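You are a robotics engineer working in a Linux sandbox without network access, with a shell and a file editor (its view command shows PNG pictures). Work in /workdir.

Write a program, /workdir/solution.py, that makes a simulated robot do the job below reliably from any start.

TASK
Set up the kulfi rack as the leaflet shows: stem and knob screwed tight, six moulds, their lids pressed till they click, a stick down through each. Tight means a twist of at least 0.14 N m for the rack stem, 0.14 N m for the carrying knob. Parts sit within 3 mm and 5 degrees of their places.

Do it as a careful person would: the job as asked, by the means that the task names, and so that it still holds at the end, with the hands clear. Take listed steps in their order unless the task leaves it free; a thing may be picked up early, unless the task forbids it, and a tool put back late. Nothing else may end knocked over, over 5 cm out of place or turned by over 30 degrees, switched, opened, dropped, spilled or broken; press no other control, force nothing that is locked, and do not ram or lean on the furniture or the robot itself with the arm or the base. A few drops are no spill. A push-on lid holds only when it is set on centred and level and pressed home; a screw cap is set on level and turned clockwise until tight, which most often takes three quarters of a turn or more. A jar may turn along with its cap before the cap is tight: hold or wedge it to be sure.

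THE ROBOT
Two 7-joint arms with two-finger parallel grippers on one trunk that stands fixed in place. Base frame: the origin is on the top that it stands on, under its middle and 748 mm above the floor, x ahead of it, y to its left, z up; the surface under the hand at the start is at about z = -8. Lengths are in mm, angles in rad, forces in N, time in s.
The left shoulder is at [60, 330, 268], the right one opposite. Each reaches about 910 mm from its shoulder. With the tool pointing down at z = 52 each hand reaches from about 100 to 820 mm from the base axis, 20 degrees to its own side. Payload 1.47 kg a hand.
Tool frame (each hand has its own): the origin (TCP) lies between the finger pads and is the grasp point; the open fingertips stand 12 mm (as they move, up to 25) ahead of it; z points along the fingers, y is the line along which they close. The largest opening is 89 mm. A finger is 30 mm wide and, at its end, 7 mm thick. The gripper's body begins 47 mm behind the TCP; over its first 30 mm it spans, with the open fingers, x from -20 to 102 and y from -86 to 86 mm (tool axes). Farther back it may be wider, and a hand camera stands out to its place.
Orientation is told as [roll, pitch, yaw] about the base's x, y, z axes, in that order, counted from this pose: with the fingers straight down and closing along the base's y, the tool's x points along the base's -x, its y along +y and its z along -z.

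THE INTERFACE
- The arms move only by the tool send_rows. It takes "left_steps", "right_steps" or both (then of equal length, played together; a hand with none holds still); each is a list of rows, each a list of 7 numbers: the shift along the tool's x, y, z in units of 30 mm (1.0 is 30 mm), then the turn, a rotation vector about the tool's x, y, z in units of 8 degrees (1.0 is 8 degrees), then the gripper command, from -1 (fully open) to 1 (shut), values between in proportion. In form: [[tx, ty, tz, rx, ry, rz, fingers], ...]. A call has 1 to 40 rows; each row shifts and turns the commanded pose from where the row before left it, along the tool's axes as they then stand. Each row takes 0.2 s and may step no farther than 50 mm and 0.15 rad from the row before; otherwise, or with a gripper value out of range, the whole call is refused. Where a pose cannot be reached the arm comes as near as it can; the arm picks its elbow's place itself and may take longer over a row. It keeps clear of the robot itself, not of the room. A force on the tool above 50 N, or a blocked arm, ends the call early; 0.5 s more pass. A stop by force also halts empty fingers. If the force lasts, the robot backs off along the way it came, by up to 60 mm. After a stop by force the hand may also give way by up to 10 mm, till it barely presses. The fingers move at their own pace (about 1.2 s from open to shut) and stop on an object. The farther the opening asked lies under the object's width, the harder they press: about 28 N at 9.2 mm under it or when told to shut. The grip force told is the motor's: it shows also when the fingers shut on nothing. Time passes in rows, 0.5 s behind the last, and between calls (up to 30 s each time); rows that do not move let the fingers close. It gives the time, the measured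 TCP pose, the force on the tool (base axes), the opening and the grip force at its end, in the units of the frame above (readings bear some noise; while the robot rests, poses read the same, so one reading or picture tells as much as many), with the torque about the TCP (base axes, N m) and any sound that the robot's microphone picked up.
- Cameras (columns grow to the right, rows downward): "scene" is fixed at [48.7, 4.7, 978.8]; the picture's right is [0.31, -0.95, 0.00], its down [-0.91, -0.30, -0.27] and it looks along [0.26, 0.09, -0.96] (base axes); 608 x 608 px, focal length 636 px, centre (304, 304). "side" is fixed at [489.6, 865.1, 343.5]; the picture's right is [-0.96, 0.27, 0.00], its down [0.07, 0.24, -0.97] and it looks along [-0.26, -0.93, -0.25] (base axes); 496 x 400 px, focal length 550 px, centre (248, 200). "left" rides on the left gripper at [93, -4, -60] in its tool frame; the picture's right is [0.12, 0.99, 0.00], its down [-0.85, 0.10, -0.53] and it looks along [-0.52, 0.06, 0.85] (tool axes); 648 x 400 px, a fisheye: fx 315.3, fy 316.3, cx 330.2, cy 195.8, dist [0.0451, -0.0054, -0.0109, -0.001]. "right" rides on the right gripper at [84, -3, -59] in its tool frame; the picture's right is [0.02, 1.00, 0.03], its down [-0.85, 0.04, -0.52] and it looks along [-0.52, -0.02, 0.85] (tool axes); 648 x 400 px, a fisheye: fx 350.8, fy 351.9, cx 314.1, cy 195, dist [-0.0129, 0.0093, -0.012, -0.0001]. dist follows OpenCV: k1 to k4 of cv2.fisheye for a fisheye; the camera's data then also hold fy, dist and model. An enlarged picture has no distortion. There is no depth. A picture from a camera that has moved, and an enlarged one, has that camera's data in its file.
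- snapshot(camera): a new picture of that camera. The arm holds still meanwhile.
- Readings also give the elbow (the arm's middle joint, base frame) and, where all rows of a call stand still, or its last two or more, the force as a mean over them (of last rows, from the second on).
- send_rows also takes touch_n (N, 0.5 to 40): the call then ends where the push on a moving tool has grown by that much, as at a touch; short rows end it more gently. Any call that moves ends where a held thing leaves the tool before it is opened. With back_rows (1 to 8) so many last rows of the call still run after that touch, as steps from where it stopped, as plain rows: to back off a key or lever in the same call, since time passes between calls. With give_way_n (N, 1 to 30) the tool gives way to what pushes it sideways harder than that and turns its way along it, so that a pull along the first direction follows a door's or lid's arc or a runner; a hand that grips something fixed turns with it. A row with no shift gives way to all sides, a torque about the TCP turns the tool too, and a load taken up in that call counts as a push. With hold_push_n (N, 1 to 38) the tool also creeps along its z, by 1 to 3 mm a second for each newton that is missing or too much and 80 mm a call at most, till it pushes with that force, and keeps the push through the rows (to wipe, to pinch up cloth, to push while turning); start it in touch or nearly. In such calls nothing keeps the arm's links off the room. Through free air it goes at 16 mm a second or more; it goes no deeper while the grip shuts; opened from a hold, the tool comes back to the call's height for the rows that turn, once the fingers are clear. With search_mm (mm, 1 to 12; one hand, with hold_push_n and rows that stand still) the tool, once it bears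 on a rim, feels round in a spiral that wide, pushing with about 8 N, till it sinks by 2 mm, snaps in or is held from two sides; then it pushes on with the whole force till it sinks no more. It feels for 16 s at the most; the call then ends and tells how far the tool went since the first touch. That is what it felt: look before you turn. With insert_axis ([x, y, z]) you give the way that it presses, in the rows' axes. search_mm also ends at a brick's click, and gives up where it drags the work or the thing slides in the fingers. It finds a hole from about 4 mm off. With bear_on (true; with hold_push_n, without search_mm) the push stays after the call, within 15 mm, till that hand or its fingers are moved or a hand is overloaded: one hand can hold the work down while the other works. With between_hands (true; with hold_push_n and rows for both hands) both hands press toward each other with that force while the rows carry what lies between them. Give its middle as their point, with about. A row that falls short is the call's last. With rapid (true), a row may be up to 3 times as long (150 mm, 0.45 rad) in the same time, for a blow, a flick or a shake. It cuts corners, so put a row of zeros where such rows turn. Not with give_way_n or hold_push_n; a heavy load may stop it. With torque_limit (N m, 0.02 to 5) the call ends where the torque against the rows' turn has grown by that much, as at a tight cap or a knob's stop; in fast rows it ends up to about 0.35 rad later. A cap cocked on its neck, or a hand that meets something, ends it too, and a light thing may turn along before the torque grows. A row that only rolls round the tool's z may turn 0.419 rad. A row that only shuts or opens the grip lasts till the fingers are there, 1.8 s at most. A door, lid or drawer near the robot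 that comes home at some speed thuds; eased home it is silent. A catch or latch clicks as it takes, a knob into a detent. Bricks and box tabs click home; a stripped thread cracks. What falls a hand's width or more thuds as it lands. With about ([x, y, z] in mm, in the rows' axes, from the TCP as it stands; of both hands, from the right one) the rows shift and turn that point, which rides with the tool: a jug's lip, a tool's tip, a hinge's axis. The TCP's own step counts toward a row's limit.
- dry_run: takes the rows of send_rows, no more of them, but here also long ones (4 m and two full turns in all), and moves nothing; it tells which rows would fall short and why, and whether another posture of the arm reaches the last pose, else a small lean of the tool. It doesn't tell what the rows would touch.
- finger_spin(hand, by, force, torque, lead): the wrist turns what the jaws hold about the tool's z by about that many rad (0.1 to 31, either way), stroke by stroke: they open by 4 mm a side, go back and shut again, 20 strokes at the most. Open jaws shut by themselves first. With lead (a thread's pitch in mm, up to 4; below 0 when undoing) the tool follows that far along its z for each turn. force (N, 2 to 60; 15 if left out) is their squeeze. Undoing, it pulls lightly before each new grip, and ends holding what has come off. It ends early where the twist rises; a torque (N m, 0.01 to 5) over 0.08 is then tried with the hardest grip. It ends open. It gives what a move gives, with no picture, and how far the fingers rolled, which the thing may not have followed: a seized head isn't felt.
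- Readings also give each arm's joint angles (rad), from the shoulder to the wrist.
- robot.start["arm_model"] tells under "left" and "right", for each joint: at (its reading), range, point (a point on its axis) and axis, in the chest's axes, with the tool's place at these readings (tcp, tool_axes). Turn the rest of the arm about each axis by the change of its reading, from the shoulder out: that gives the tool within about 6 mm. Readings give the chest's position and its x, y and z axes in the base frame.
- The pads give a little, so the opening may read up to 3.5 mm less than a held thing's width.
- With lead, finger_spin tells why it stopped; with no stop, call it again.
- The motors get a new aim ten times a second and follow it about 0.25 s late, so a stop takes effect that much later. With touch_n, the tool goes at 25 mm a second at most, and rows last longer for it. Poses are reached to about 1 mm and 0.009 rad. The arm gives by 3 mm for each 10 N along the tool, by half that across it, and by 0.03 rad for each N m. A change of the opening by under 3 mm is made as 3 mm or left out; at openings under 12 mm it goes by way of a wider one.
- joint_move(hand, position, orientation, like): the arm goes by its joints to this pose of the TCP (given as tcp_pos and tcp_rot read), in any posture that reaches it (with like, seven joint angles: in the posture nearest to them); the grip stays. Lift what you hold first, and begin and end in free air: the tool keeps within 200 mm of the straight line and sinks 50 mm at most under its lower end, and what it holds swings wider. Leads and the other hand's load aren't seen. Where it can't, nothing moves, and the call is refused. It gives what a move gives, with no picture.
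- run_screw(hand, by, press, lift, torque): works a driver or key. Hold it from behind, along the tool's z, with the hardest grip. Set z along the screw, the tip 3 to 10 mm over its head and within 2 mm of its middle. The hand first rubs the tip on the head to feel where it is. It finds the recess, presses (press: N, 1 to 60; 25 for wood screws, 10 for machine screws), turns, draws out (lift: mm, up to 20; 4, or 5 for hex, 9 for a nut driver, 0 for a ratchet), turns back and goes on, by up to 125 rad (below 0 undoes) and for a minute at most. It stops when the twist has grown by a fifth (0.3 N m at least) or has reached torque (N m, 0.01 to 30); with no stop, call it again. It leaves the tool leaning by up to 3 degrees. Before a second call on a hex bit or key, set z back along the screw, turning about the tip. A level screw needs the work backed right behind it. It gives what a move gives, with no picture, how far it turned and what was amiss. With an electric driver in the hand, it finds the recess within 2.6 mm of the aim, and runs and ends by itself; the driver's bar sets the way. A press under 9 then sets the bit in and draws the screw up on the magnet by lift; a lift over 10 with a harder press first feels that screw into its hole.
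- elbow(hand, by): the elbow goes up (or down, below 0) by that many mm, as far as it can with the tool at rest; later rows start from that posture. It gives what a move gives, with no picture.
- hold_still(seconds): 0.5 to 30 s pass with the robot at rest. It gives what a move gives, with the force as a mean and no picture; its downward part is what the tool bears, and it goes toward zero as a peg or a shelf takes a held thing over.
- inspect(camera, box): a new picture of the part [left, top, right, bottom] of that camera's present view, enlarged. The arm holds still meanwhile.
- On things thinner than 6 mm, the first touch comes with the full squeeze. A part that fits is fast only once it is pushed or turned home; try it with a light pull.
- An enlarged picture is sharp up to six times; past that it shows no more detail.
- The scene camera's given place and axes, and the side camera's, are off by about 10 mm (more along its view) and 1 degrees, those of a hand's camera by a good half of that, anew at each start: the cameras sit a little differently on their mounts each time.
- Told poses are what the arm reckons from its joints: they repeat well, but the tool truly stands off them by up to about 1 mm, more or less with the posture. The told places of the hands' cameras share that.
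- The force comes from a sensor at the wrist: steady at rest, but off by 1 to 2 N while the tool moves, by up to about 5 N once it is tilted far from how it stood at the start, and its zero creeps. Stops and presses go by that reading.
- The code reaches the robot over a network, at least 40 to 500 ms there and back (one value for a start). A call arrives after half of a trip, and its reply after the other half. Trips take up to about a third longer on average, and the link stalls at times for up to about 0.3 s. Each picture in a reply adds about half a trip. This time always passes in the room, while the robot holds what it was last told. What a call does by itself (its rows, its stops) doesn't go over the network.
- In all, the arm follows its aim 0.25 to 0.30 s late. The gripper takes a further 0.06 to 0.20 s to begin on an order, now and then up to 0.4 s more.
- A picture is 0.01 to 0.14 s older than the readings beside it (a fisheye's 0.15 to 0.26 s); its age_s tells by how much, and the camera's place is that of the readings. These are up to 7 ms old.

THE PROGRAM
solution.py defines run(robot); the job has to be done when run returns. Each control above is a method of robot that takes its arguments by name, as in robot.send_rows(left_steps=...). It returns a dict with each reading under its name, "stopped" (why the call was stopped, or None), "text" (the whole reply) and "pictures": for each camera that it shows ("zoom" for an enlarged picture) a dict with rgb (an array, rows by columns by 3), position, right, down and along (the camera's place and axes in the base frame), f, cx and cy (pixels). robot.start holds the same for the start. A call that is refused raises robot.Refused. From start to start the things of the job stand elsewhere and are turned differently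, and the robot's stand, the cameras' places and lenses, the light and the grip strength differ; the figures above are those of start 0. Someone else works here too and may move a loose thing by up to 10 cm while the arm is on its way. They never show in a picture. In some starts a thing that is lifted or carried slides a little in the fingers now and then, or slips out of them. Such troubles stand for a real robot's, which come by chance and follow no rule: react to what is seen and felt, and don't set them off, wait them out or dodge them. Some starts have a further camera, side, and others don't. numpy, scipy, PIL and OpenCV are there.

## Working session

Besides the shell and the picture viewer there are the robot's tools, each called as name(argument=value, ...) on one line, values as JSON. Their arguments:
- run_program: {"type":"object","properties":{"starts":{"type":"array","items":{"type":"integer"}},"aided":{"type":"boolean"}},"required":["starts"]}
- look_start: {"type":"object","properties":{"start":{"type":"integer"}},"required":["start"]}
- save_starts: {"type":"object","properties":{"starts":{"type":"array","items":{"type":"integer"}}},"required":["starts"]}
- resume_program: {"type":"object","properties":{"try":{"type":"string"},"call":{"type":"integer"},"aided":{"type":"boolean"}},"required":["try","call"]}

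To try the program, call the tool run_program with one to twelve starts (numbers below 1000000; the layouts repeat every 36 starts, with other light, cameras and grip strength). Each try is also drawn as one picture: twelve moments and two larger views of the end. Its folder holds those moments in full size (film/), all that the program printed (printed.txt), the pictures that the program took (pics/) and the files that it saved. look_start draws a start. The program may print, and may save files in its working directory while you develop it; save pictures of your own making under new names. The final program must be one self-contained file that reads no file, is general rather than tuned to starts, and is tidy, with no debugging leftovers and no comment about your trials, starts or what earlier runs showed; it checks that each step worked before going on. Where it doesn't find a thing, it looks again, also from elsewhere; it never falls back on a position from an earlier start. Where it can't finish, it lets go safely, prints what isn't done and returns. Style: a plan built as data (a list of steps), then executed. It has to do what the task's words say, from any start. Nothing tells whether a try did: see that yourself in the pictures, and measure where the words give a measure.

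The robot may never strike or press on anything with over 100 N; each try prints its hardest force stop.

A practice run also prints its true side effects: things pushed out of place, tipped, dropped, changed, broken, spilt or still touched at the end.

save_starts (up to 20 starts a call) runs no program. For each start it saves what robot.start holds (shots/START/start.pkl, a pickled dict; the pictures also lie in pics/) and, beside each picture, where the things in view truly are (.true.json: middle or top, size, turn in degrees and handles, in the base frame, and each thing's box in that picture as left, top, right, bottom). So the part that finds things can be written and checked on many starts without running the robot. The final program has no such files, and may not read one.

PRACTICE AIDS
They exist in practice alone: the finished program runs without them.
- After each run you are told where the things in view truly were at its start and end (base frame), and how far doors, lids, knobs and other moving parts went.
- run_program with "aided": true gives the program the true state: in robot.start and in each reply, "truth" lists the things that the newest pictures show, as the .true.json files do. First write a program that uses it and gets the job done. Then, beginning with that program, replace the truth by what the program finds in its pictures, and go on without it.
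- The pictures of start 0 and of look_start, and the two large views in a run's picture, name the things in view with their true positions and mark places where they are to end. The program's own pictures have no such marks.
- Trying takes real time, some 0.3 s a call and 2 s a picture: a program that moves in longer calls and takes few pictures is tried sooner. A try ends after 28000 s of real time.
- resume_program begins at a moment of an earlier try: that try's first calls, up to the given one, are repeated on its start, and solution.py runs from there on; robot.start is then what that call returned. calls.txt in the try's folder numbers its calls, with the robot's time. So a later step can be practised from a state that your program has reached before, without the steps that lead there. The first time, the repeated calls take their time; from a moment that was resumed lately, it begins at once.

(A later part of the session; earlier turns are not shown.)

```bash
cd /workdir; wc -l src/*; cat src/a_geom.py src/b_view.py
```

```text
    89 src/a_geom.py
   195 src/b_view.py
   273 src/c_shapes.py
   131 src/d_arm.py
   163 src/e_hand.py
   307 src/f_world.py
   281 src/g_find.py
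   175 src/h_scout.py
   164 src/i_handle.py
   285 src/j_assemble.py
    66 src/z_run.py
  2129 total
import itertools
from dataclasses import dataclass, field, replace
from functools import partial

import cv2
import numpy as np
from scipy.spatial.transform import Rotation

# ---------------------------------------------------------------- geometry

EX, EY, EZ = np.eye(3)
TOOL_ZERO = np.diag([-1.0, 1.0, -1.0])
HANDS = ("left", "right")


def norm(v):
    return np.linalg.norm(v, axis=-1)


def unit(v):
    v = np.asarray(v, float)
    return v / np.maximum(norm(v), 1e-9)[..., None]


def wrap(angle):
    return (angle + np.pi) % (2 * np.pi) - np.pi


def heading(angle):
    """Level unit vector(s) at an angle from x."""
    return np.stack([np.cos(angle), np.sin(angle), np.zeros_like(angle)], -1)


def angle_between(a, b):
    return float(np.arccos(np.clip(unit(a) @ unit(b), -1, 1)))


def frame(axes=np.eye(3), origin=(0, 0, 0)):
    pose = np.eye(4)
    pose[:3, :3], pose[:3, 3] = axes, origin
    return pose


def shift(vector):
    return frame(origin=vector)


def turn(rotvec):
    return frame(cv2.Rodrigues(np.array(rotvec, float))[0])


def nudge(x):
    """Pose(s) from three shifts and a rotation vector."""
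    x = np.array(x, float)
    poses = np.tile(np.eye(4), (*x.shape[:-1], 1, 1))
    poses[..., :3, :3], poses[..., :3, 3] = Rotation.from_rotvec(x[..., 3:6]).as_matrix(), x[..., :3]
    return poses


def rotvec(pose):
    return Rotation.from_matrix(pose[..., :3, :3]).as_rotvec()


def inverse(pose):
    return np.linalg.inv(pose)


def carry(pose, points):
    return np.asarray(points, float) @ pose[:3, :3].T + pose[:3, 3]


def placed(poses, points):
    """Points, or the centres of balls, as they stand with each of some poses."""
    return np.swapaxes(poses[..., :3, :3] @ points[:, :3].T + poses[..., :3, 3:], -1, -2)


def onto(pose, goal):
    """The motion of least turn that lays a frame's origin and z on those of another."""
    hinge = unit(np.cross(pose[:3, 2], goal[:3, 2]))
    return shift(goal[:3, 3]) @ turn(hinge * angle_between(pose[:3, 2], goal[:3, 2])) @ shift(-pose[:3, 3])


def about(axes, x):
    """The motion that a nudge makes when it is given in a frame's axes."""
    return axes @ nudge(x) @ inverse(axes)


def sized(pose, scale):
    return pose @ np.diag([scale, scale, scale, 1.0])


# ---------------------------------------------------------------- pictures

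class View:
    """A picture with its lens, its place in the base frame and the fingers that stand in it."""

    def __init__(self, picture, correction=np.eye(4), fingers=()):
        axes = np.array([picture["right"], picture["down"], picture["along"]], float).T
        self.told = frame(Rotation.from_matrix(axes).as_matrix(), picture["position"])
        self.pose, self.fingers = self.told @ correction, list(fingers)
        self.rgb = np.asarray(picture["rgb"], np.float32)
        self.size = np.array(self.rgb.shape[1::-1])
        self.focal = np.array([picture["f"], picture.get("fy", picture["f"])], float)
        self.centre = np.array([picture["cx"], picture["cy"]], float) - 0.5
        self.fisheye = picture.get("model") == "fisheye"
        self.dist = np.array(picture.get("dist", np.zeros(4)), float)
        self.smooth = cv2.GaussianBlur(self.rgb, (0, 0), 1.0)
        self.fields = {}

    @property
    def eye(self):
        return self.pose[:3, 3]

    def lens(self, local):
        """Pixels of points given in the camera's own frame."""
        if self.fisheye:
            radius = np.maximum(norm(local[..., :2]), 1e-9)
            angle = np.arctan2(radius, local[..., 2])
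            bend = np.polyval([*self.dist[::-1], 1.0], np.minimum(angle, 1.3) ** 2)
            flat = local[..., :2] * (angle * bend / radius)[..., None]
        else:
            flat = local[..., :2] / np.maximum(local[..., 2:], 1e-3)
        return self.centre + self.focal * flat

    def project(self, points):
        return self.lens(carry(inverse(self.pose), points))

    def rays(self, pixels):
        flat = (np.asarray(pixels, float) - self.centre) / self.focal
        depth = np.ones(flat.shape[:-1])
        if self.fisheye:
            angle = bent = np.maximum(norm(flat), 1e-9)
            for _ in range(6):
                angle = bent / np.polyval([*self.dist[::-1], 1.0], angle ** 2)
            depth = bent / np.tan(angle)
        return unit(np.concatenate([flat, depth[..., None]], -1)) @ self.pose[:3, :3].T

    def at_height(self, pixels, z):
        rays = self.rays(pixels)
        return self.eye + rays * ((z - self.eye[2]) / rays[..., 2])[..., None]

    def shows(self, pixels, border=4):
        return np.all((pixels >= border) & (pixels < self.size - border), -1)

    def sample(self, pixels, image=None):
        """Colours at an array of pixels shaped (rows, columns, 2)."""
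        image = self.smooth if image is None else image
        pixels = np.clip(pixels, -50, 5000).astype(np.float32)
        return cv2.remap(image, pixels, None, cv2.INTER_LINEAR, borderMode=cv2.BORDER_REPLICATE)

    def edges(self, blur):
        """The edge field at some blur, less its mean round each pixel, so that grain and stripes count for nothing."""
        blur = max(0.7, round(2 * blur) / 2)
        if blur not in self.fields:
            edges = edge_field(self.smooth, blur, 1.5)
            self.fields[blur] = np.pad((edges - cv2.GaussianBlur(edges, (0, 0), 5 * blur))[1:-1, 1:-1], ((1,), (1,), (0,)))
        return self.fields[blur]

    def from_above(self, centre, span):
        """The picture as if the camera looked straight down, with a pixel to the mm at the centre's height."""
        steps = np.arange(-span, span + 1.0)
        pixels = self.project(centre + steps[:, None] * EX - steps[:, None, None] * EY)
        x, y, z = self.eye - centre
        return View({"rgb": self.sample(pixels, self.rgb) * self.shows(pixels, 0)[..., None],
                     "position": self.eye, "right": EX, "down": -EY, "along": -EZ,
                     "f": z, "cx": span + 0.5 + x, "cy": span + 0.5 - y})


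def edge_field(image, blur, floor=2.5):
    """Edge direction at each pixel as a doubled angle, fading out where edges are weak."""
    gx = cv2.Sobel(image, cv2.CV_32F, 1, 0, scale=1 / 8)
    gy = cv2.Sobel(image, cv2.CV_32F, 0, 1, scale=1 / 8)
    xx, yy, xy = (gx * gx).mean(2), (gy * gy).mean(2), (gx * gy).mean(2)
    energy = xx + yy
    level = cv2.dilate(energy, np.ones((3, 3))) + floor ** 2
    return cv2.GaussianBlur(np.dstack([xx - yy, 2 * xy]) / level[..., None], (0, 0), blur)


def doubled(normals):
    return np.stack([normals[..., 0] ** 2 - normals[..., 1] ** 2, 2 * normals[..., 0] * normals[..., 1]], -1)


def trace(view, local, points, tangents):
    """Pixels and unit normals of model edges; local takes the model into the camera's frame."""
    pixels = view.lens(placed(local, points))
    way = unit(view.lens(placed(local, points + 0.1 * tangents)) - pixels)
    return pixels, np.stack([-way[..., 1], way[..., 0]], -1)


def slide_scores(edges, pixels, normals, reach):
    """How well an outline lies on an edge field, for each shift of up to reach pixels."""
    low = np.floor(pixels.min(0)).astype(int)
    spot = np.round(pixels - low).astype(int)
    stamp = np.zeros((*(spot.max(0) + 1)[::-1], 2), np.float32)
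    np.add.at(stamp, (spot[:, 1], spot[:, 0]), doubled(normals) / len(spot))
    window = cv2.warpAffine(edges, np.float32([[1, 0, reach - low[0]], [0, 1, reach - low[1]]]),
                            (stamp.shape[1] + 2 * reach, stamp.shape[0] + 2 * reach))
    return cv2.matchTemplate(window, stamp, cv2.TM_CCORR)


def best_slide(edges, pixels, normals, reach, zooms):
    """How each point of an outline moves when it is zoomed and shifted to lie best on an edge field."""
    growths = [(zoom - 1) * (pixels - pixels.mean(0)) for zoom in zooms]
    scores = np.array([slide_scores(edges, pixels + growth, normals, reach) for growth in growths])
    k, row, column = np.unravel_index(scores.argmax(), scores.shape)
    return growths[k] + (column - reach, row - reach)


def nearest_edges(view, pixels, normals, reach):
    """For each outline point, the offset along its normal to the likeliest edge, and a weight."""
    half = int(np.ceil(reach)) + 2
    steps = np.arange(-half, half + 1.0)
    line = pixels[:, None] + steps[:, None] * normals[:, None]
    side = 1.5 * np.stack([normals[:, 1], -normals[:, 0]], -1)[:, None]
    before, middle, after = (view.sample(line + k * side) for k in (-1, 0, 1))
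    mean = (before + middle + after) / 3
    across = norm(mean[:, 2:] - mean[:, :-2]) / 2
    askew = norm(after - before)[:, 2:-2] / 3
    left, peak, right = across[:, :-2], across[:, 1:-1], across[:, 2:]
    offsets = steps[2:-2] + np.clip(0.5 * (right - left) / np.maximum(2 * peak - left - right, 1e-6), -0.5, 0.5)
    is_edge = (peak >= left) & (peak > right) & (peak > 2.0) & (askew < 0.5 * peak)
    merit = is_edge * np.sqrt(peak) * np.exp(-2 * (offsets / reach) ** 2)
    pick = np.arange(len(pixels)), merit.argmax(1)
    return offsets[pick], is_edge[pick] * peak[pick] / (peak[pick] + 4.0)


def support(pixels, normals, met):
    """How well an outline is met all round: the geometric mean of the shares that are met on its four sides."""
    spokes = pixels - pixels.mean(0)
    axes = np.linalg.eigh(spokes.T @ spokes)[1]
    facing = np.abs(normals @ axes).argmax(1)
    sides = 2 * facing + ((spokes @ axes)[np.arange(len(facing)), facing] > 0)
    return float(np.prod((np.bincount(sides, met, 4) + 0.3) / (np.bincount(sides, None, 4) + 1)) ** 0.25)


def fit_edges(sights, spread, slide=0.0, zooms=(1,), start=0.0, reaches=(2.5, 1.8, 1.2, 0.8, 0.6, 0.6)):
    """Fit parameters so that model edges lie on picture edges.

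    A sight is (view, outline, local): outline(eye) gives the model's visible edge points and tangents,
    local(x) takes the model into the camera's frame. spread is each parameter's expected size, slide how
    far (mm) each outline is first searched for, in each of the zooms. Gives x and each sight's support.
    """
    spread = np.asarray(spread, float)
    x = np.zeros(len(spread)) + start
    shares = [0.0] * len(sights)
    for reach in ((None,) if slide else ()) + tuple(reaches):
        matches = []
        for index, (view, outline, local) in enumerate(sights):
            pose = local(x)
            points, tangents = outline(inverse(pose)[:3, 3])
            pixels, normals = trace(view, pose, points, tangents)
            seen = view.shows(pixels)
            if seen.sum() < 12:
                shares[index] = 0.0
                continue
            points, pixels, normals = points[seen], pixels[seen], normals[seen]
            per_mm = view.focal[0] / norm(carry(pose, points.mean(0)))
            if reach is None:
                edges = edge_field(view.smooth, max(1.0, 0.5 * per_mm))
                offsets = np.sum(normals * best_slide(edges, pixels, normals, int(slide * per_mm) + 1, zooms), 1)
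                weights, tolerance = np.ones(len(points)), 3.0 * slide * per_mm
            else:
                offsets, weights = nearest_edges(view, pixels, normals, max(2.0, reach * per_mm))
                tolerance = max(0.5, 0.3 * reach * per_mm)
                shares[index] = support(pixels, normals, (weights > 0) & (np.abs(offsets) < max(0.8, 0.35 * per_mm)))
            matches.append((view, local, points, pixels + offsets[:, None] * normals, normals, weights,
                            np.full(len(points), tolerance)))
        if not matches:
            break

        def misses(values):
            return np.concatenate([np.sum((view.lens(carry(local(values), points)) - goals) * normals, 1)
                                   for view, local, points, goals, normals, _, _ in matches])

        weights, tolerance = (np.concatenate([match[k] for match in matches]) for k in (5, 6))
        miss = misses(x)
        slopes = np.array([(misses(x + 1e-3 * step) - miss) / 1e-3 for step in np.diag(spread)]).T
        change = np.zeros(len(x))
        for _ in range(6):
            trust = weights / (1 + ((miss + slopes @ change) / tolerance) ** 2) / 9.0
            change = -np.linalg.solve(slopes.T @ (slopes * trust[:, None]) + np.eye(len(x)),
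                                      slopes.T @ (miss * trust) + x / spread)
        x = x + change * spread
    return x, shares
```

```bash
cd /workdir; cat src/c_shapes.py src/g_find.py
```

```text
# ---------------------------------------------------------------- the kit
# Sizes are in mm for a kit of scale 1; the scale is measured on the rack.

class Solid:
    """A box, or a cylinder about its z, given by its middle and half sizes."""

    def __init__(self, pose, half, cylinder=False):
        self.middle, self.into = pose[:3, 3], inverse(pose)
        self.half, self.cylinder = np.array(half, float), cylinder

    def distance(self, points):
        local = np.abs(carry(self.into, points))
        if self.cylinder:
            gap = np.stack([norm(local[..., :2]), local[..., 2]], -1) - self.half[1:]
        else:
            gap = local - self.half
        return norm(np.maximum(gap, 0)) + np.minimum(gap.max(-1), 0)


def post(pose, radius, low, high):
    return Solid(pose @ shift(EZ * (low + high) / 2), (radius, radius, (high - low) / 2), cylinder=True)


def box(pose, low, high):
    return Solid(pose @ shift(np.add(low, high) / 2), np.subtract(high, low) / 2)


def circle(radius, z):
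    angles = np.linspace(0, 2 * np.pi, int(np.clip(2.5 * radius, 24, 120)), endpoint=False)
    return radius * heading(angles) + z * EZ, heading(angles + np.pi / 2)


def line(begin, end, spacing=3.0):
    count = max(2, int(norm(np.subtract(end, begin)) / spacing))
    return np.linspace(begin, end, 2 * count + 1)[1::2], np.tile(unit(np.subtract(end, begin)), (count, 1))


def joined(curves):
    return tuple(np.concatenate(column) for column in zip(*curves))


# The least and the most of each material's tint (green to purple) and warmth (blue to red), as log ratios.
STEEL = (-0.2, -0.5), (0.15, 0.7)
PINK = (0.13, -0.2), (2.0, 1.5)
WOOD = (-0.45, 0.25), (0.3, 2.0)
SIGHT_STEPS = np.array([1, 2, 4, 7, 11, 16, 22, 30, 40, 52, 66, 82, 100, 125, 155])[:, None, None]


@dataclass(frozen=True)
class Hold:
    """A place on a part's axis at which the fingers take it."""
    height: float
    width: float
    depth: float        # how far the fingertips reach past that place


@dataclass(frozen=True)
class Shape:
    """A round part, told by (radius, height) pairs above its foot."""
    profile: tuple      # its outside, from foot to top
    marks: tuple        # circles within its end faces
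    bulk: tuple         # (radius, low, high) of cylinders that contain it
    colour: tuple
    tilts: tuple        # at which it can rest on level ground
    holds: tuple        # where it can be gripped, the usual place first

    @property
    def height(self):
        return self.profile[-1][1]

    @property
    def radius(self):
        return max(radius for radius, _ in self.profile)

    def hides(self, points, eye):
        probes = points + SIGHT_STEPS * unit(eye - points)
        radii, heights = np.array(self.profile).T
        return (norm(probes[..., :2]) < np.interp(probes[..., 2], heights, radii, 0, 0) - 0.05).any(0)

    def outline(self, eye):
        ways = unit(np.diff([(0, 0), *self.profile, (0, self.height)], axis=0))
        curves = [circle(*corner) for corner, bend in zip(self.profile, norm(np.diff(ways, axis=0))) if bend > 0.4]
        for (r0, z0), (r1, z1) in zip(self.profile, self.profile[1:]):
            if z1 - z0 < 5:
                continue
            graze = (r0 + (r1 - r0) * (eye[2] - z0) / (z1 - z0)) / max(norm(eye[:2]), 1e-6)
            for side in (-1, 1) if abs(graze) < 1 else ():
                out = heading(np.arctan2(eye[1], eye[0]) + side * np.arccos(graze))
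                curves.append(line(r0 * out + z0 * EZ, r1 * out + z1 * EZ))
        points, tangents = joined(curves)
        seen = ~self.hides(points, eye)
        facing = [circle(r, z) for r, z in self.marks if (eye[2] > z + 10 if z > self.height / 2 else eye[2] < -10)]
        return joined([(points[seen], tangents[seen])] + facing)

    def solids(self, pose, scale):
        return [post(pose, *(scale * np.array(piece))) for piece in self.bulk]

    def hull(self):
        return np.concatenate([circle(radius, z)[0][::4] for radius, low, high in self.bulk
                               for z in np.linspace(low, high, int((high - low) / 25) + 2)])

    def rest(self, tilt, scale=1.0):
        """Its pose on level ground, with its middle over the origin and its top toward x."""
        lowest = min(z * np.cos(tilt) - radius * np.sin(tilt) for radius, z in self.profile)
        return shift(-scale * np.array([self.height / 2 * np.sin(tilt), 0, lowest])) @ turn(EY * tilt)

    def stands(self):
        """The poses in which it may stand on the ground."""
        return [np.eye(4)] if 0 in self.tilts else []

    def falls(self):
        """The poses in which it may lie after a fall."""
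        yaws = np.linspace(0, 2 * np.pi, 20 + int(self.height ** 2 / 250), endpoint=False)
        return [turn(EZ * yaw) @ self.rest(tilt) for tilt in self.tilts if tilt
                for yaw in (yaws if tilt < np.pi else [0])]


@dataclass(frozen=True)
class Block:
    """A wooden block in whose holes parts of one kind stand."""
    half: tuple
    height: float
    content: str
    holes: tuple
    colour: tuple = WOOD

    def outline(self, eye):
        corners = np.array([(1, 1), (-1, 1), (-1, -1), (1, -1), (1, 1)]) * self.half
        return joined([line((*a, z), (*b, z)) for a, b in zip(corners, corners[1:]) for z in (0, self.height)
                       if z or (eye[:2] - a) @ unit(a + b) > 40])

    def solids(self, pose, scale):
        x, y = scale * np.array(self.half)
        return [box(pose, (-x, -y, 0), (x, y, scale * self.height))]

    def stands(self):
        return [turn(EZ * yaw) for yaw in np.linspace(-np.pi / 4, np.pi / 4, int(0.45 * self.half[1]))]

    @staticmethod
    def falls():
        return []


SHAPES = {
    "stick block": Block((22.8, 136), 27.5, "stick", (-115, -69, -23, 23, 69, 115)),
    "stem block": Block((30, 30), 25.5, "stem", (0,)),
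    "lid": Shape(((17, 0), (19.4, 6.9), (23.5, 7), (23.5, 16), (22.5, 17)), ((5, 17), (2.9, 14), (2.9, 0)),
                 ((19.4, 0, 7), (23.5, 7, 17)), PINK, (0, np.pi), (Hold(12, 47, 4.5),)),
    "knob": Shape(((12, 0), (12, 16), (18, 16.1), (18, 28), (13, 33)), (),
                  ((12, 0, 16), (18, 16, 33)), WOOD, (0, 1.21, np.pi / 2, np.pi), (Hold(22, 36, 10),)),
    "mould": Shape(((16.5, 0), (22.5, 70), (22.5, 80)), ((20.1, 80),), ((18.5, 0, 24), (20.5, 24, 48), (22.5, 48, 80)),
                   STEEL, (0, 1.485, np.pi), (Hold(75, 45, 12), Hold(24, 39, 12))),
    "stem": Shape(((9, 0), (9, 85), (13.1, 85.1), (13.1, 100), (3, 100.1), (3, 111), (2, 112)), (),
                  ((9, 0, 85), (13, 85, 100), (3, 100, 112)), STEEL, (1.523, 0), (Hold(92.5, 26, 12),)),
    "stick": Shape(((1.3, 0), (2.3, 3), (2.3, 127), (1.3, 130)), (),
                   ((2.5, 0, 130),), WOOD, (np.pi / 2,), (Hold(119, 4.6, 11),)),
}
COUNTS = {"stick block": 1, "stem block": 1, "lid": 6, "knob": 1, "mould": 6, "stem": 1, "stick": 6}
SEATS = [turn(EZ * k * np.pi / 3) @ shift((64, 0, 0)) for k in range(6)]
PLATE_RADIUS, PLATE_TOP = 90, 5
RING_OUTER, RING_INNER, RING_TOP = 24, 21.3, 43
HUB = Shape(((11, 5), (11, 50), (3, 50.1), (3, 63), (2, 64)), (), ((11, 0, 50), (3, 50, 64)), STEEL, (), ())
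FOOT_HEIGHT = {"stem": 50, "knob": 150, "mould": 5, "lid": 78, "stick": 8}
MAT_THICKNESS, HOLE_FLOOR = 8, 4


@dataclass(eq=False)
class Part:
    """A loose part or a block; its pose is that of its foot, with z along its axis."""
    kind: str
    pose: np.ndarray
    scale: float
    taken_at: int = 0   # which of its shape's holds is used

    @property
    def shape(self):
        return SHAPES[self.kind]

    @property
    def hold(self):
        return self.shape.holds[self.taken_at]

    @property
    def tilt(self):
        return angle_between(self.pose[:3, 2], EZ)

    @property
    def lying(self):
        return 1 < self.tilt < np.pi - 1

    @property
    def middle(self):
        return self.on_axis(self.shape.height / 2)

    @property
    def top(self):
        return self.on_axis(self.shape.height)

    @property
    def width(self):
        return self.hold.width * self.scale

    def on_axis(self, height):
        return carry(self.pose, EZ * height * self.scale)

    def grip(self, lean):
        """The pose, in the part's frame, of a tool that holds it and leans from its axis toward the camera's side."""
        reach = fingertip(self.width) - self.hold.depth
        return shift(EZ * self.hold.height * self.scale) @ turn(EY * lean) @ turn(EX * np.pi) @ shift(-EZ * reach)

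    def moved(self, motion):
        return replace(self, pose=motion @ self.pose)

    def outline(self, eye):
        return self.shape.outline(eye)

    def solids(self):
        return self.shape.solids(self.pose, self.scale)

    def hull(self):
        return carry(sized(self.pose, self.scale), self.shape.hull())


@dataclass(eq=False)
class Rack:
    """The rack and the (kind, seat) pairs that are fitted to it; stem and knob have no seat."""
    pose: np.ndarray
    scale: float
    fitted: list = field(default_factory=list)

    @property
    def top(self):
        """The middle of the rings' tops."""
        return carry(self.pose, EZ * RING_TOP * self.scale)

    def moved(self, motion):
        return replace(self, pose=motion @ self.pose)

    def turnings(self):
        """The rack turned in each of the ways that leave its rings where they are."""
        return [replace(self, pose=self.pose @ frame(seat[:3, :3])) for seat in SEATS]

    @staticmethod
    def place(kind, seat):
        return (np.eye(4) if seat is None else SEATS[seat]) @ shift(EZ * FOOT_HEIGHT[kind])

    def member(self, kind, seat):
        """A part where it belongs."""
        place = self.place(kind, seat)
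        return Part(kind, self.pose @ frame(place[:3, :3], place[:3, 3] * self.scale), self.scale)

    def outline(self, eye):
        members = [(HUB, np.eye(4))] + [(SHAPES[kind], self.place(kind, seat))
                                        for kind, seat in self.fitted if kind != "stick"]
        pieces = [(np.eye(4), circle(PLATE_RADIUS, PLATE_TOP))]
        pieces += [(seat, circle(radius, RING_TOP)) for seat in SEATS for radius in (RING_OUTER, RING_INNER)]
        pieces += [(place, shape.outline(carry(inverse(place), eye))) for shape, place in members]
        points, tangents, owners = joined([(carry(place, p), t @ place[:3, :3].T, np.full(len(p), id(place)))
                                           for place, (p, t) in pieces])
        seen = np.ones(len(points), bool)
        for shape, place in members:
            others, into = seen & (owners != id(place)), inverse(place)
            seen[others] = ~shape.hides(carry(into, points[others]), carry(into, eye))
        return points[seen], tangents[seen]

    def solids(self):
        solids = [post(self.pose, PLATE_RADIUS * self.scale, 0, RING_TOP * self.scale)]
        solids += HUB.solids(self.pose, self.scale)
        for kind, seat in self.fitted:
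            solids += self.member(kind, seat).solids()
        return solids


# ---------------------------------------------------------------- finding things in pictures

SCAN_SPAN = 130


def find_mat(view):
    """The green mat's pose and half sizes."""
    flat = view.from_above(np.array([350.0, 0, 0]), 700)
    greenness = np.log(flat.smooth + 2) @ (-0.7, 1, -0.3)
    mask = (greenness > 0.6 * np.median(np.append(greenness[greenness > 0.12], 0.3))).astype(np.uint8)
    pixels = np.argwhere(cv2.morphologyEx(mask, cv2.MORPH_OPEN, np.ones((11, 11)))[::2, ::2])[:, ::-1] * 2
    if len(pixels) < 10000:
        raise Trouble("the mat wasn't found")
    middle, size, angle = cv2.minAreaRect(flat.at_height(pixels, 0)[:, :2].astype(np.float32))
    angle = (angle + 90 * (size[0] > size[1]) + 90) % 180 - 90
    return shift((*middle, 0)) @ turn(EZ * np.radians(angle)), np.sort(size) / 2


def slide_all(view, edges, outline, poses, reach):
    """The slide scores of a model in each of some poses."""
    traces = (trace(view, inverse(view.pose) @ pose, *outline(carry(inverse(pose), view.eye))) for pose in poses)
    return np.array([slide_scores(edges, pixels, normals, reach) for pixels, normals in traces])


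def candidates(view, outline, rests, centre, span, tile, least):
    """Where a model may rest within span of a centre: (score, pose) pairs, the best first.

    rests are the model's sized poses over the base frame's origin, all of about one height.
    """
    height = np.median(carry(rests[0], outline(carry(inverse(rests[0]), EZ * 500))[0])[:, 2])
    flat = view.from_above(np.array([*centre[:2], height]), span + 100)
    edges = edge_field(flat.smooth, 1.0)
    count = int(np.ceil(2 * span / tile))
    reach = int(span / count) + 1
    found = []
    for offset in itertools.product(np.linspace(-span, span, 2 * count + 1)[1::2], repeat=2):
        if not view.shows(view.project([*(centre[:2] + offset), height]), -reach):
            continue
        poses = shift((*(centre[:2] + offset), 0)) @ np.array(rests)
        scores = slide_all(flat, edges, outline, poses, reach)
        top = scores.max(0)
        for row, column in np.argwhere((top > least) & (top == cv2.dilate(top, np.ones((21, 21))))):
            found.append((top[row, column],
                          shift((column - reach, reach - row, 0)) @ poses[scores[:, row, column].argmax()]))
    return sorted(found, key=lambda pair: -pair[0])


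def unsized(pose):
    """A sized pose split into a plain one and its scale."""
    scale = float(norm(pose[:3, 0]))
    return sized(pose, 1 / scale), scale


def hidden(points, eye, solids):
    """Which points have a solid between them and the eye."""
    probes = points + np.linspace(0.01, 0.8, 32)[:, None, None] * (eye - points)
    middles = probes.mean(1)
    spans = norm(probes - middles[:, None]).max(1)
    covered = np.zeros(len(points), bool)
    for solid in solids:
        covered |= (solid.distance(probes[solid.distance(middles) < spans]) < 0).any(0)
    return covered


def in_sight(view, thing, solids=()):
    """The outline of a part or of the rack, without the stretches that the fingers or some solids hide."""
    pose = sized(thing.pose, thing.scale)

    def seen(eye):
        points, tangents = thing.outline(eye)
        free = ~hidden(carry(pose, points), view.eye, [*view.fingers, *solids])
        return points[free], tangents[free]

    return seen


def edge_points(thing, eye):
    pose = sized(thing.pose, thing.scale)
    return carry(pose, thing.outline(carry(inverse(pose), eye))[0])


def is_plain(view, part, solids, least=0.6):
    """Whether a picture would show enough of a part, and has the part's colour there."""
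    points = edge_points(part, view.eye)
    pixels = view.project(points)
    free = view.shows(pixels) & ~hidden(points, view.eye, [*view.fingers, *solids])
    if free.mean() < least:
        return False
    inner = 0.65 * pixels[free] + 0.35 * pixels[free].mean(0)
    red, green, blue = np.log(view.sample(inner[None])[0] + 2).T
    hue, (low, high) = np.median([(red + blue) / 2 - green, red - blue], axis=1), part.shape.colour
    return bool(np.all((hue > low) & (hue < high)))


def match(view, thing, pivot, spread, slide, solids, start=0.0):
    """The motion about a frame that lays a part or the rack on a picture's edges, and its support."""
    pose = sized(thing.pose, thing.scale)
    sight = view, in_sight(view, thing, solids), lambda x: inverse(view.pose) @ about(pivot, x) @ pose
    x, shares = fit_edges([sight], spread, slide, start=start)
    return about(pivot, x), shares[0]


def sightings(view, world, kind, centre):
    """Standing parts of a kind that a picture seems to show round a place, the likeliest first."""
    shape, solids, found = SHAPES[kind], world.fixtures() + world.things(), []
    ground = sized(frame(world.mat[:3, :3], EZ * (world.mat[2, 3] - 2)), world.scale)
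    tile = 2 * SCAN_SPAN if isinstance(shape, Block) else 45
    for _, pose in candidates(view, shape.outline, ground @ shape.stands(), centre, SCAN_SPAN, tile, 0.2):
        part = Part(kind, *unsized(pose))
        ray = part.top - view.eye
        part = part.moved(shift(ray / ray[2] * (world.ground(part.middle) - ground[2, 3])))
        if len(found) < 20 and world.has_room(part) and is_plain(view, part, solids):
            motion, share = match(view, part, shift(part.middle), (6, 6, 3, 0.02, 0.02, 0.2), 0, solids)
            found.append((share, part.moved(motion)))
    return [part for score, part in sorted(found, key=lambda pair: -pair[0]) if score > 0.28]


def pooled(views, world, kind, rests, place, reach):
    """Of some ways to lie within reach of a place, the one that several pictures together show best.

    Shadows and highlights shift from picture to picture, but a part's outline stays. Gives a score and the part.
    """
    shape, place = SHAPES[kind], np.append(place[:2], world.ground(place))
    poses, middle = sized(shift(place), world.scale) @ rests, place + EZ * shape.radius
    solids = world.fixtures() + world.things()
    views = (view for view in sorted(views, key=lambda view: norm(view.eye - middle))
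             if view.shows(view.project(middle), 40) and not hidden(middle[None], view.eye, view.fingers + solids)[0])
    views, scores = list(itertools.islice(views, 5)), 0
    for view in views:
        flat = view.from_above(middle, reach + 100)
        edges = edge_field(flat.smooth, 0.7, 1.5)
        edges -= cv2.GaussianBlur(edges, (0, 0), 4)
        scores += slide_all(flat, edges, shape.outline, poses, reach) / max(len(views), 4)
    if not views:
        return 0.0, None
    k, row, column = np.unravel_index(scores.argmax(), scores.shape)
    part = Part(kind, *unsized(shift((column - reach, reach - row, 0)) @ poses[k]))
    return scores.max() * (sum(is_plain(view, part, solids) for view in views) > 1), part


def fallen(views, world, kind, places):
    """Scored guesses at fallen parts of a kind round some places, the likeliest first."""
    lattice = carry(world.mat, [(x, y, 0) for x in range(-420, 400, 60) for y in range(-600, 601, 60)])
    tiles = lattice[norm(lattice[:, None] - places).min(1) < 1.4 * SCAN_SPAN]
    found = []
    for score, part in (pooled(views, world, kind, SHAPES[kind].falls(), tile, 32) for tile in tiles):
        if score > 0.07:
            yaw = np.arctan2(part.pose[1, 2], part.pose[0, 2])
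            rests = [turn(EZ * (yaw + 0.02 * k)) @ part.shape.rest(part.tilt) for k in range(-6, 7)]
            found.append(pooled(views, world, kind, rests, part.middle, 12))
    return sorted(found, key=lambda pair: -pair[0])


def refine(views, part, pivot, spread, solids, grains=(1.0, 0.6, 0.4, 0.4), count=700):
    """A random search, in ever finer steps, for the nudge about a pivot that lays a part best on some pictures.

    Shadows and highlights shift from picture to picture, but a part's outline stays. Gives a score and the nudge.
    """
    pose, dice, best = sized(part.pose, part.scale), np.random.default_rng(0), np.zeros((1, 6))
    outlines = [in_sight(view, part, solids)(carry(inverse(pose), view.eye)) for view in views]
    total = sum(len(edge_points(part, view.eye)) + len(points) for view, (points, _) in zip(views, outlines)) / 2
    for k, grain in enumerate(grains):
        x = np.vstack([best, np.resize(best, (count, 6)) + 0.45 ** k * dice.normal(size=(count, 6))])
        motions, scores = about(pivot, x * spread), -0.002 * norm(x) ** 2
        for view, (points, tangents) in zip(views, outlines):
            if len(points):
                pixels, normals = trace(view, inverse(view.pose) @ motions @ pose, points, tangents)
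                edges = view.edges(grain * view.focal[0] / norm(view.eye - part.middle))
                scores += np.sum(view.sample(pixels, edges) * doubled(normals), (1, 2)) / total
        best = x[np.argsort(-scores)[:12]]
    return scores.max(), best[0] * spread


def measure(view, part, solids):
    """The support for a resting part in an enlarged picture, and the part as it shows there."""
    if isinstance(part.shape, Block):
        pivot, spread = part.top, (3, 3, 2, 0.002, 0.002, 0.02)
    elif part.tilt > 0.5:
        pivot, spread = part.middle, (2, 2, 1, 0.02, 0.02, 0.05)
    elif part.kind == "stick":
        pivot, spread = part.on_axis(10), (1, 1, 0.3, 0.04, 0.04, 0.01)
    else:
        lean = 0.15 if part.shape.height < 50 else 0.03
        pivot, spread = part.top, (3, 3, 4, lean, lean, 0.01)
    return measure_about(view, part, shift(pivot), spread, solids)


def measure_about(view, part, pivot, spread, solids):
    motion, share = match(view, part, pivot, spread, 2 * spread[0], solids)
    if share < 0.75:
        _, x = refine([view], part, pivot, spread, solids, count=1500)
        motion, share = max((motion, share + 0.02), match(view, part, pivot, spread, 0, solids, x), key=lambda fit: fit[1])
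    return share, part.moved(motion)


def measure_held(view, part, tool):
    """The same for a part between the fingers, where it can only slide and turn in the plane of the pads."""
    pivot = frame(tool[:3, :3], part.on_axis(part.hold.height))
    return measure_about(view, part, pivot, (2, 0.7, 3, 0.01, 0.06 if part.kind == "stick" else 0.2, 0.01), ())


def measure_rack(view, rack, solids):
    """The same for the rack, which may have slid a little and turned since it was last seen."""
    per_mm = view.focal[0] / norm(view.eye - rack.top)
    edges = edge_field(view.smooth, max(1.0, 0.5 * per_mm))

    def score(guess):
        local = inverse(view.pose) @ sized(guess.pose, guess.scale)
        pixels, normals = trace(view, local, *guess.outline(inverse(local)[:3, 3]))
        seen = view.shows(pixels)
        return slide_scores(edges, pixels[seen], normals[seen], int(8 * per_mm)).max() if seen.any() else 0.0

    rack = max((rack.moved(about(rack.pose, (0, 0, 0, 0, 0, yaw))) for yaw in np.arange(-20, 21) * 0.025), key=score)
    motion, share = match(view, rack, shift(rack.top), (5, 5, 1, 0.01, 0.01, 0.03), 8, solids)
    return share, rack.moved(motion)


def find_rack(view, centre, span, known=None):
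    """The rack as one picture shows it, or None; it is looked for as it was last known, or else empty."""
    if known is None:
        known = Rack(np.eye(4), 1.0)
        rests = [sized(turn(EZ * np.radians(angle)), scale)
                 for angle in range(0, 60, 3) for scale in np.linspace(0.92, 1.08, 5)]
    else:
        level = shift(EZ * known.pose[2, 3]) @ turn(EZ * rotvec(known.pose)[2])
        rests = [sized(level @ turn(EZ * np.radians(angle)), known.scale) for angle in range(-30, 30, 3)]
    found = candidates(view, known.outline, rests, centre, span, 2 * span, 0.2)
    return Rack(*unsized(found[0][1]), known.fitted) if found else None


def fit_mount(rack, views):
    """Fit the rack together with the error in a camera's mount; gives the least support, the rack and that error.

    Each view may also be off a little by itself, as the arm's readings are.
    """
    correction = np.eye(4)
    spread = [10, 10, 10, 0.05, 0.05, 0.05, 0.03] + [4, 4, 7, 0.01, 0.01, 0.01] + [0.4] * 3 * len(views)

    def local(x, k):
        camera = views[k].told @ correction @ nudge(x[7:]) @ shift(x[13 + 3 * k:][:3])
        return inverse(camera) @ sized(rack.pose @ nudge(x), rack.scale * (1 + x[6]))

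    for slide, zooms in ((22, np.linspace(0.86, 1.14, 21)), (5, np.linspace(0.96, 1.04, 7)), (2, (1,))):
        x, shares = fit_edges([(view, in_sight(view, rack), partial(local, k=k)) for k, view in enumerate(views)],
                              spread, slide, zooms)
        rack, correction = Rack(rack.pose @ nudge(x), rack.scale * (1 + x[6])), correction @ nudge(x[7:])
    print(np.round(shares, 2), rack.pose[:3, 3], rotvec(rack.pose) * 57.3, round(rack.scale, 4), correction[:3, 3], rotvec(correction) * 57.3)  # DEV
    return min(shares), rack, correction


def fit_mat(world, views):
    """The mat's pose and half sizes as its edges show in pictures from the hands."""
    slab, solids = Block(tuple(world.mat_half), MAT_THICKNESS, "", ()), world.fixtures() + world.things()
    under = world.mat @ shift(-EZ * MAT_THICKNESS)

    def outline(eye, view):
        points, tangents = (column[::3] for column in slab.outline(eye))
        free = ~hidden(carry(under, points), view.eye, view.fingers + solids)
        return points[free], tangents[free]

    def local(x, view):
        return inverse(view.pose) @ under @ nudge((*x[:2], 0, 0, 0, x[2])) @ np.diag([*(1 + x[3:]), 1, 1])

    x, _ = fit_edges([(view, partial(outline, view=view), partial(local, view=view)) for view in views],
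                     (20, 20, 0.03, 0.05, 0.05), reaches=(25, 16, 10, 6, 3, 2))
    return world.mat @ nudge((*x[:2], 0, 0, 0, x[2])), world.mat_half * (1 + x[3:])


def fit_leaflet(world, views):
    """How far the leaflet reaches to both sides, by the pink lids that are drawn all along its lower row."""
    across = np.arange(-320, 321, 2.0)
    points = carry(world.leaflet, across[:, None] * EY + np.arange(50, 110, 4.0)[:, None, None] * EZ)
    votes = np.zeros(points.shape[:2])
    for view in views:
        pixels = view.project(points)
        red, green, _ = np.moveaxis(view.sample(pixels) + 2, 2, 0)
        votes += view.shows(pixels) * np.where(red > 1.55 * green, 1, -0.6)
    pink = across[(votes > 0).sum(0) > 1]
    return (pink.min() - 25, pink.max() + 35) if len(pink) and 330 < np.ptp(pink) < 450 else world.leaflet_span
```

```bash
cd /workdir; cat src/h_scout.py
```

```text
# ---------------------------------------------------------------- looking round

# Distance, slant and bearing of the looks at the rack that calibrate a hand's camera.
CALIBRATION_LOOKS = ((330, 0.15, -1.4), (200, 0.65, 0.0), (320, 0.6, 1.4), (210, 0.4, 2.8))
# Places to look at, in the mat's frame: a grid over the mat and the table before it, then the table round them.
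NEAR_PLACES = ((100, -90), (100, -270), (-70, -270), (-230, -270), (-230, -90), (-70, -90),
               (100, 90), (-70, 90), (100, 270), (-70, 270), (-230, 270), (-230, 90))
FAR_PLACES = ((-380, 130), (-380, -130), (-190, -480), (50, -480), (270, -370), (270, 370), (50, 480), (-190, 480))
STEEP, SLANTED = (0.1, 0.4, 0.7), (0.5, 0.35, 0.7)
# The support that a fit needs where a part is expected, and where it is newly found.
LIKELY, RACK_SEEN, FALLEN_SEEN = 0.35, 0.32, 0.135
SURE = {"stick block": 0.6, "stem block": 0.6, "lid": 0.47, "knob": 0.55, "mould": 0.55, "stem": 0.55, "stick": 0.55}


class Scout:
    """Keeps the world up to date by looking."""

    def __init__(self, link, pilot):
        self.link, self.pilot, self.world, self.hands = link, pilot, pilot.world, pilot.hands
        self.lost_near = None   # where a part that is missing now was last known to be

    def face(self, hands, target, distance, slants, bearing=None):
        """Bring the camera of one of the hands to face a target; gives that hand, or None if none can."""
        station = self.pilot.go(lambda: best(self.pilot.lookout(hand, target, distance, slants, bearing)
                                             for hand in hands))
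        if station is None:
            return None
        station.hand.settle()
        return station.hand

    def places(self, grid):
        return [carry(self.world.mat, (x, y, 20)) for x, y in grid]

    def spot_rack(self, hand):
        """The rack as a hand first sees it: where the scene camera shows it, or else anywhere on the table."""
        world = self.world
        scene = View(self.link.snapshot("scene"))
        rough = find_rack(scene, carry(world.mat, (-90, 0, 0)), 250, world.rack)
        guesses = [carry(rack.pose, EZ * 35) for rack in (world.rack, rough) if rack]
        for target in guesses + self.places(NEAR_PLACES):
            if self.face([hand], target, 330, (0.15, 0.4), hand.arm.side * CALIBRATION_LOOKS[0][2]):
                rack = find_rack(hand.look(), target, SCAN_SPAN, world.rack)
                if rack and rough and world.rack is None:
                    mat, world.mat_half = find_mat(scene)
                    world.mat = shift(np.clip(rack.pose[:3, 3] - rough.pose[:3, 3], -50, 50)) @ mat
                if rack:
                    return rack
        raise Trouble("the rack wasn't found")

    def calibrate(self, hand):
        """Measure the rack and the mount of a hand's camera on pictures from several sides."""
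        world, rack, views = self.world, self.spot_rack(hand), []
        target = carry(rack.pose, EZ * 35)
        for distance, slant, bearing in CALIBRATION_LOOKS:
            if self.face([hand], target, distance, (slant, 0.55, 0.3), hand.arm.side * bearing):
                views.append(hand.look(target[None], 110))
        if len(views) < 3:
            raise Trouble("the rack can't be seen from enough sides")
        for lean in (0 * EZ, *(0.06 * heading(np.arange(6) * np.pi / 3 - np.pi / 2))):
            guess = Rack(about(shift(target), np.r_[0, 0, 0, lean]) @ rack.pose, rack.scale)
            share, fitted, correction = fit_mount(guess, views)
            if share > 0.6:
                fitted.scale = (fitted.scale + (world.rack or fitted).scale) / 2
                world.rack, hand.correction = fitted, correction
                return self.level_mat()
        raise Trouble("the pictures of the rack don't agree")

    def level_mat(self):
        """Take the mat's height from the rack, which rests on it, on the table, or on both."""
        world = self.world
        rim = carry(sized(world.rack.pose, world.scale), circle(PLATE_RADIUS, 0)[0])
        if np.ptp(rim[:, 2]) > 4:
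            world.mat[2, 3] = rim[:, 2].min() + MAT_THICKNESS
        else:
            world.mat[2, 3] = rim[:, 2].mean() + MAT_THICKNESS * (world.inside_mat(rim.mean(0)) < -45)

    def track_rack(self, hand, guesses=()):
        """Measure the rack again from where a hand is; tells whether it is about where it was, or is guessed."""
        world, guesses = self.world, guesses or [self.world.rack]
        solids = world.fixtures() + world.things(world.rack) + (hand.load.solids() if hand.held else [])
        view = hand.look(edge_points(guesses[0], hand.eye), 15)
        share, seen = max((measure_rack(view, guess, solids) for guess in guesses), key=lambda fit: fit[0])
        dev_note("rack", seen=seen.pose, fitted=list(seen.fitted), share=share)  # DEV
        print("   rack", seen.pose[:3, 3], rotvec(seen.pose) * 57.3, "share %.2f" % share)  # DEV
        if share > RACK_SEEN:
            world.rack.pose = seen.pose
        return share > RACK_SEEN

    def regain_rack(self, hand):
        """Find the rack again: by a better look at where it was, or else anywhere and turned any way."""
        for guesses in (lambda: [self.world.rack], lambda: self.spot_rack(hand).turnings()):
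            guesses = guesses()
            if self.face([hand], guesses[0].top, 300, (0.3, 0.1, 0.6)) and self.track_rack(hand, guesses):
                return
        raise Trouble("the rack wasn't found again")

    def examine(self, hand, part, least, *without):
        """Measure a part on an enlarged picture; tells whether it is there. Some things may be known not to hide it."""
        view, solids = hand.look(edge_points(part, hand.eye), 10), self.world.things(part, *without)
        share, seen = measure(view, part, solids + self.world.fixtures())
        there = share > least and is_plain(view, seen, solids, 0.1)
        dev_note("examine", part=(part.kind, part.pose), seen=seen.pose, share=share)  # DEV
        print("   examine", part.kind, seen.middle, "tilt %.1f" % np.degrees(seen.tilt), "moved", seen.top - part.top, "share %.2f" % share, there)  # DEV
        if there:
            part.pose = seen.pose
        return there

    def missing(self):
        """The kinds of which there should be more than are known."""
        known = [part.kind for part in self.world.loose] + [kind for kind, _ in self.world.rack.fitted]
        known += [hand.held.kind for hand in self.hands if hand.held]
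        return [kind for kind, count in COUNTS.items() if known.count(kind) < count]

    def scan(self, hand, centre):
        """Look for missing parts that stand round a place, and note those that are found; gives the picture."""
        world, view = self.world, hand.look()
        for kind in self.missing():
            tried = []
            for part in sightings(view, world, kind, centre) if SHAPES[kind].stands() else ():
                if (kind not in self.missing() or not world.has_room(part)
                        or len(tried) >= 3 or any(norm(part.top - top) < 10 for top in tried)):
                    continue
                if self.examine(hand, part, SURE[kind]) and world.has_room(part):
                    world.add(part)
                else:
                    tried.append(part.top)
        return view

    def gather_fallen(self, views, places):
        """Note the missing parts that several pictures show lying round some places."""
        for kind in self.missing():
            for score, part in fallen(views, self.world, kind, places) if SHAPES[kind].falls() else ():
                if score > 0.1: print("   fallen", kind, part.middle, part.pose[:3, 2], "score %.2f" % score, self.world.has_room(part))  # DEV
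                if score > FALLEN_SEEN and kind in self.missing() and self.world.has_room(part):
                    self.world.add(part)

    def rounds(self):
        """Rounds of looks, each of (place, slants, bearing), from the likeliest on."""
        grid = self.places(NEAR_PLACES)
        if self.lost_near is not None:
            near = np.append(self.lost_near[:2], self.world.mat[2, 3] + 20)
            grid.sort(key=lambda place: norm(place - near))
            yield [(near, STEEP, None)] + [(near, SLANTED, k * np.pi / 2) for k in range(4)]
        yield [(place, STEEP, None) for place in grid]
        yield [(place, STEEP, None) for place in self.places(FAR_PLACES)]
        yield [(place, SLANTED, None) for place in grid]

    def survey(self):
        """Look round the table till everything is found."""
        world, views = self.world, []
        for looks in self.rounds():
            for place, slants, bearing in looks:
                hand = self.missing() and self.face(self.hands, place, 330, slants, bearing)
                if self.missing(): print("survey", place, bearing, hand and hand.name, self.missing())  # DEV
                if hand:
                    views.append(self.scan(hand, place))
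            if not world.surveyed and len(views) <= len(NEAR_PLACES):
                world.mat, world.mat_half = fit_mat(world, views)
                world.leaflet_span = fit_leaflet(world, views)
            self.gather_fallen(views, [place for place, _, _ in looks])
            if not self.missing():
                break
        world.surveyed, self.lost_near = True, None

    def lose(self, hand, part):
        """Forget a part that isn't where it was, and its block if that has gone too, and look for them."""
        world = self.world
        world.loose.remove(part)
        self.lost_near = part.middle
        for block in world.parts(f"{part.kind} block"):
            if self.face([hand], block.top, 330, STEEP) and not self.examine(hand, block, SURE[block.kind]):
                world.loose = [other for other in world.loose if other.kind not in (part.kind, block.kind)]
        self.survey()
```

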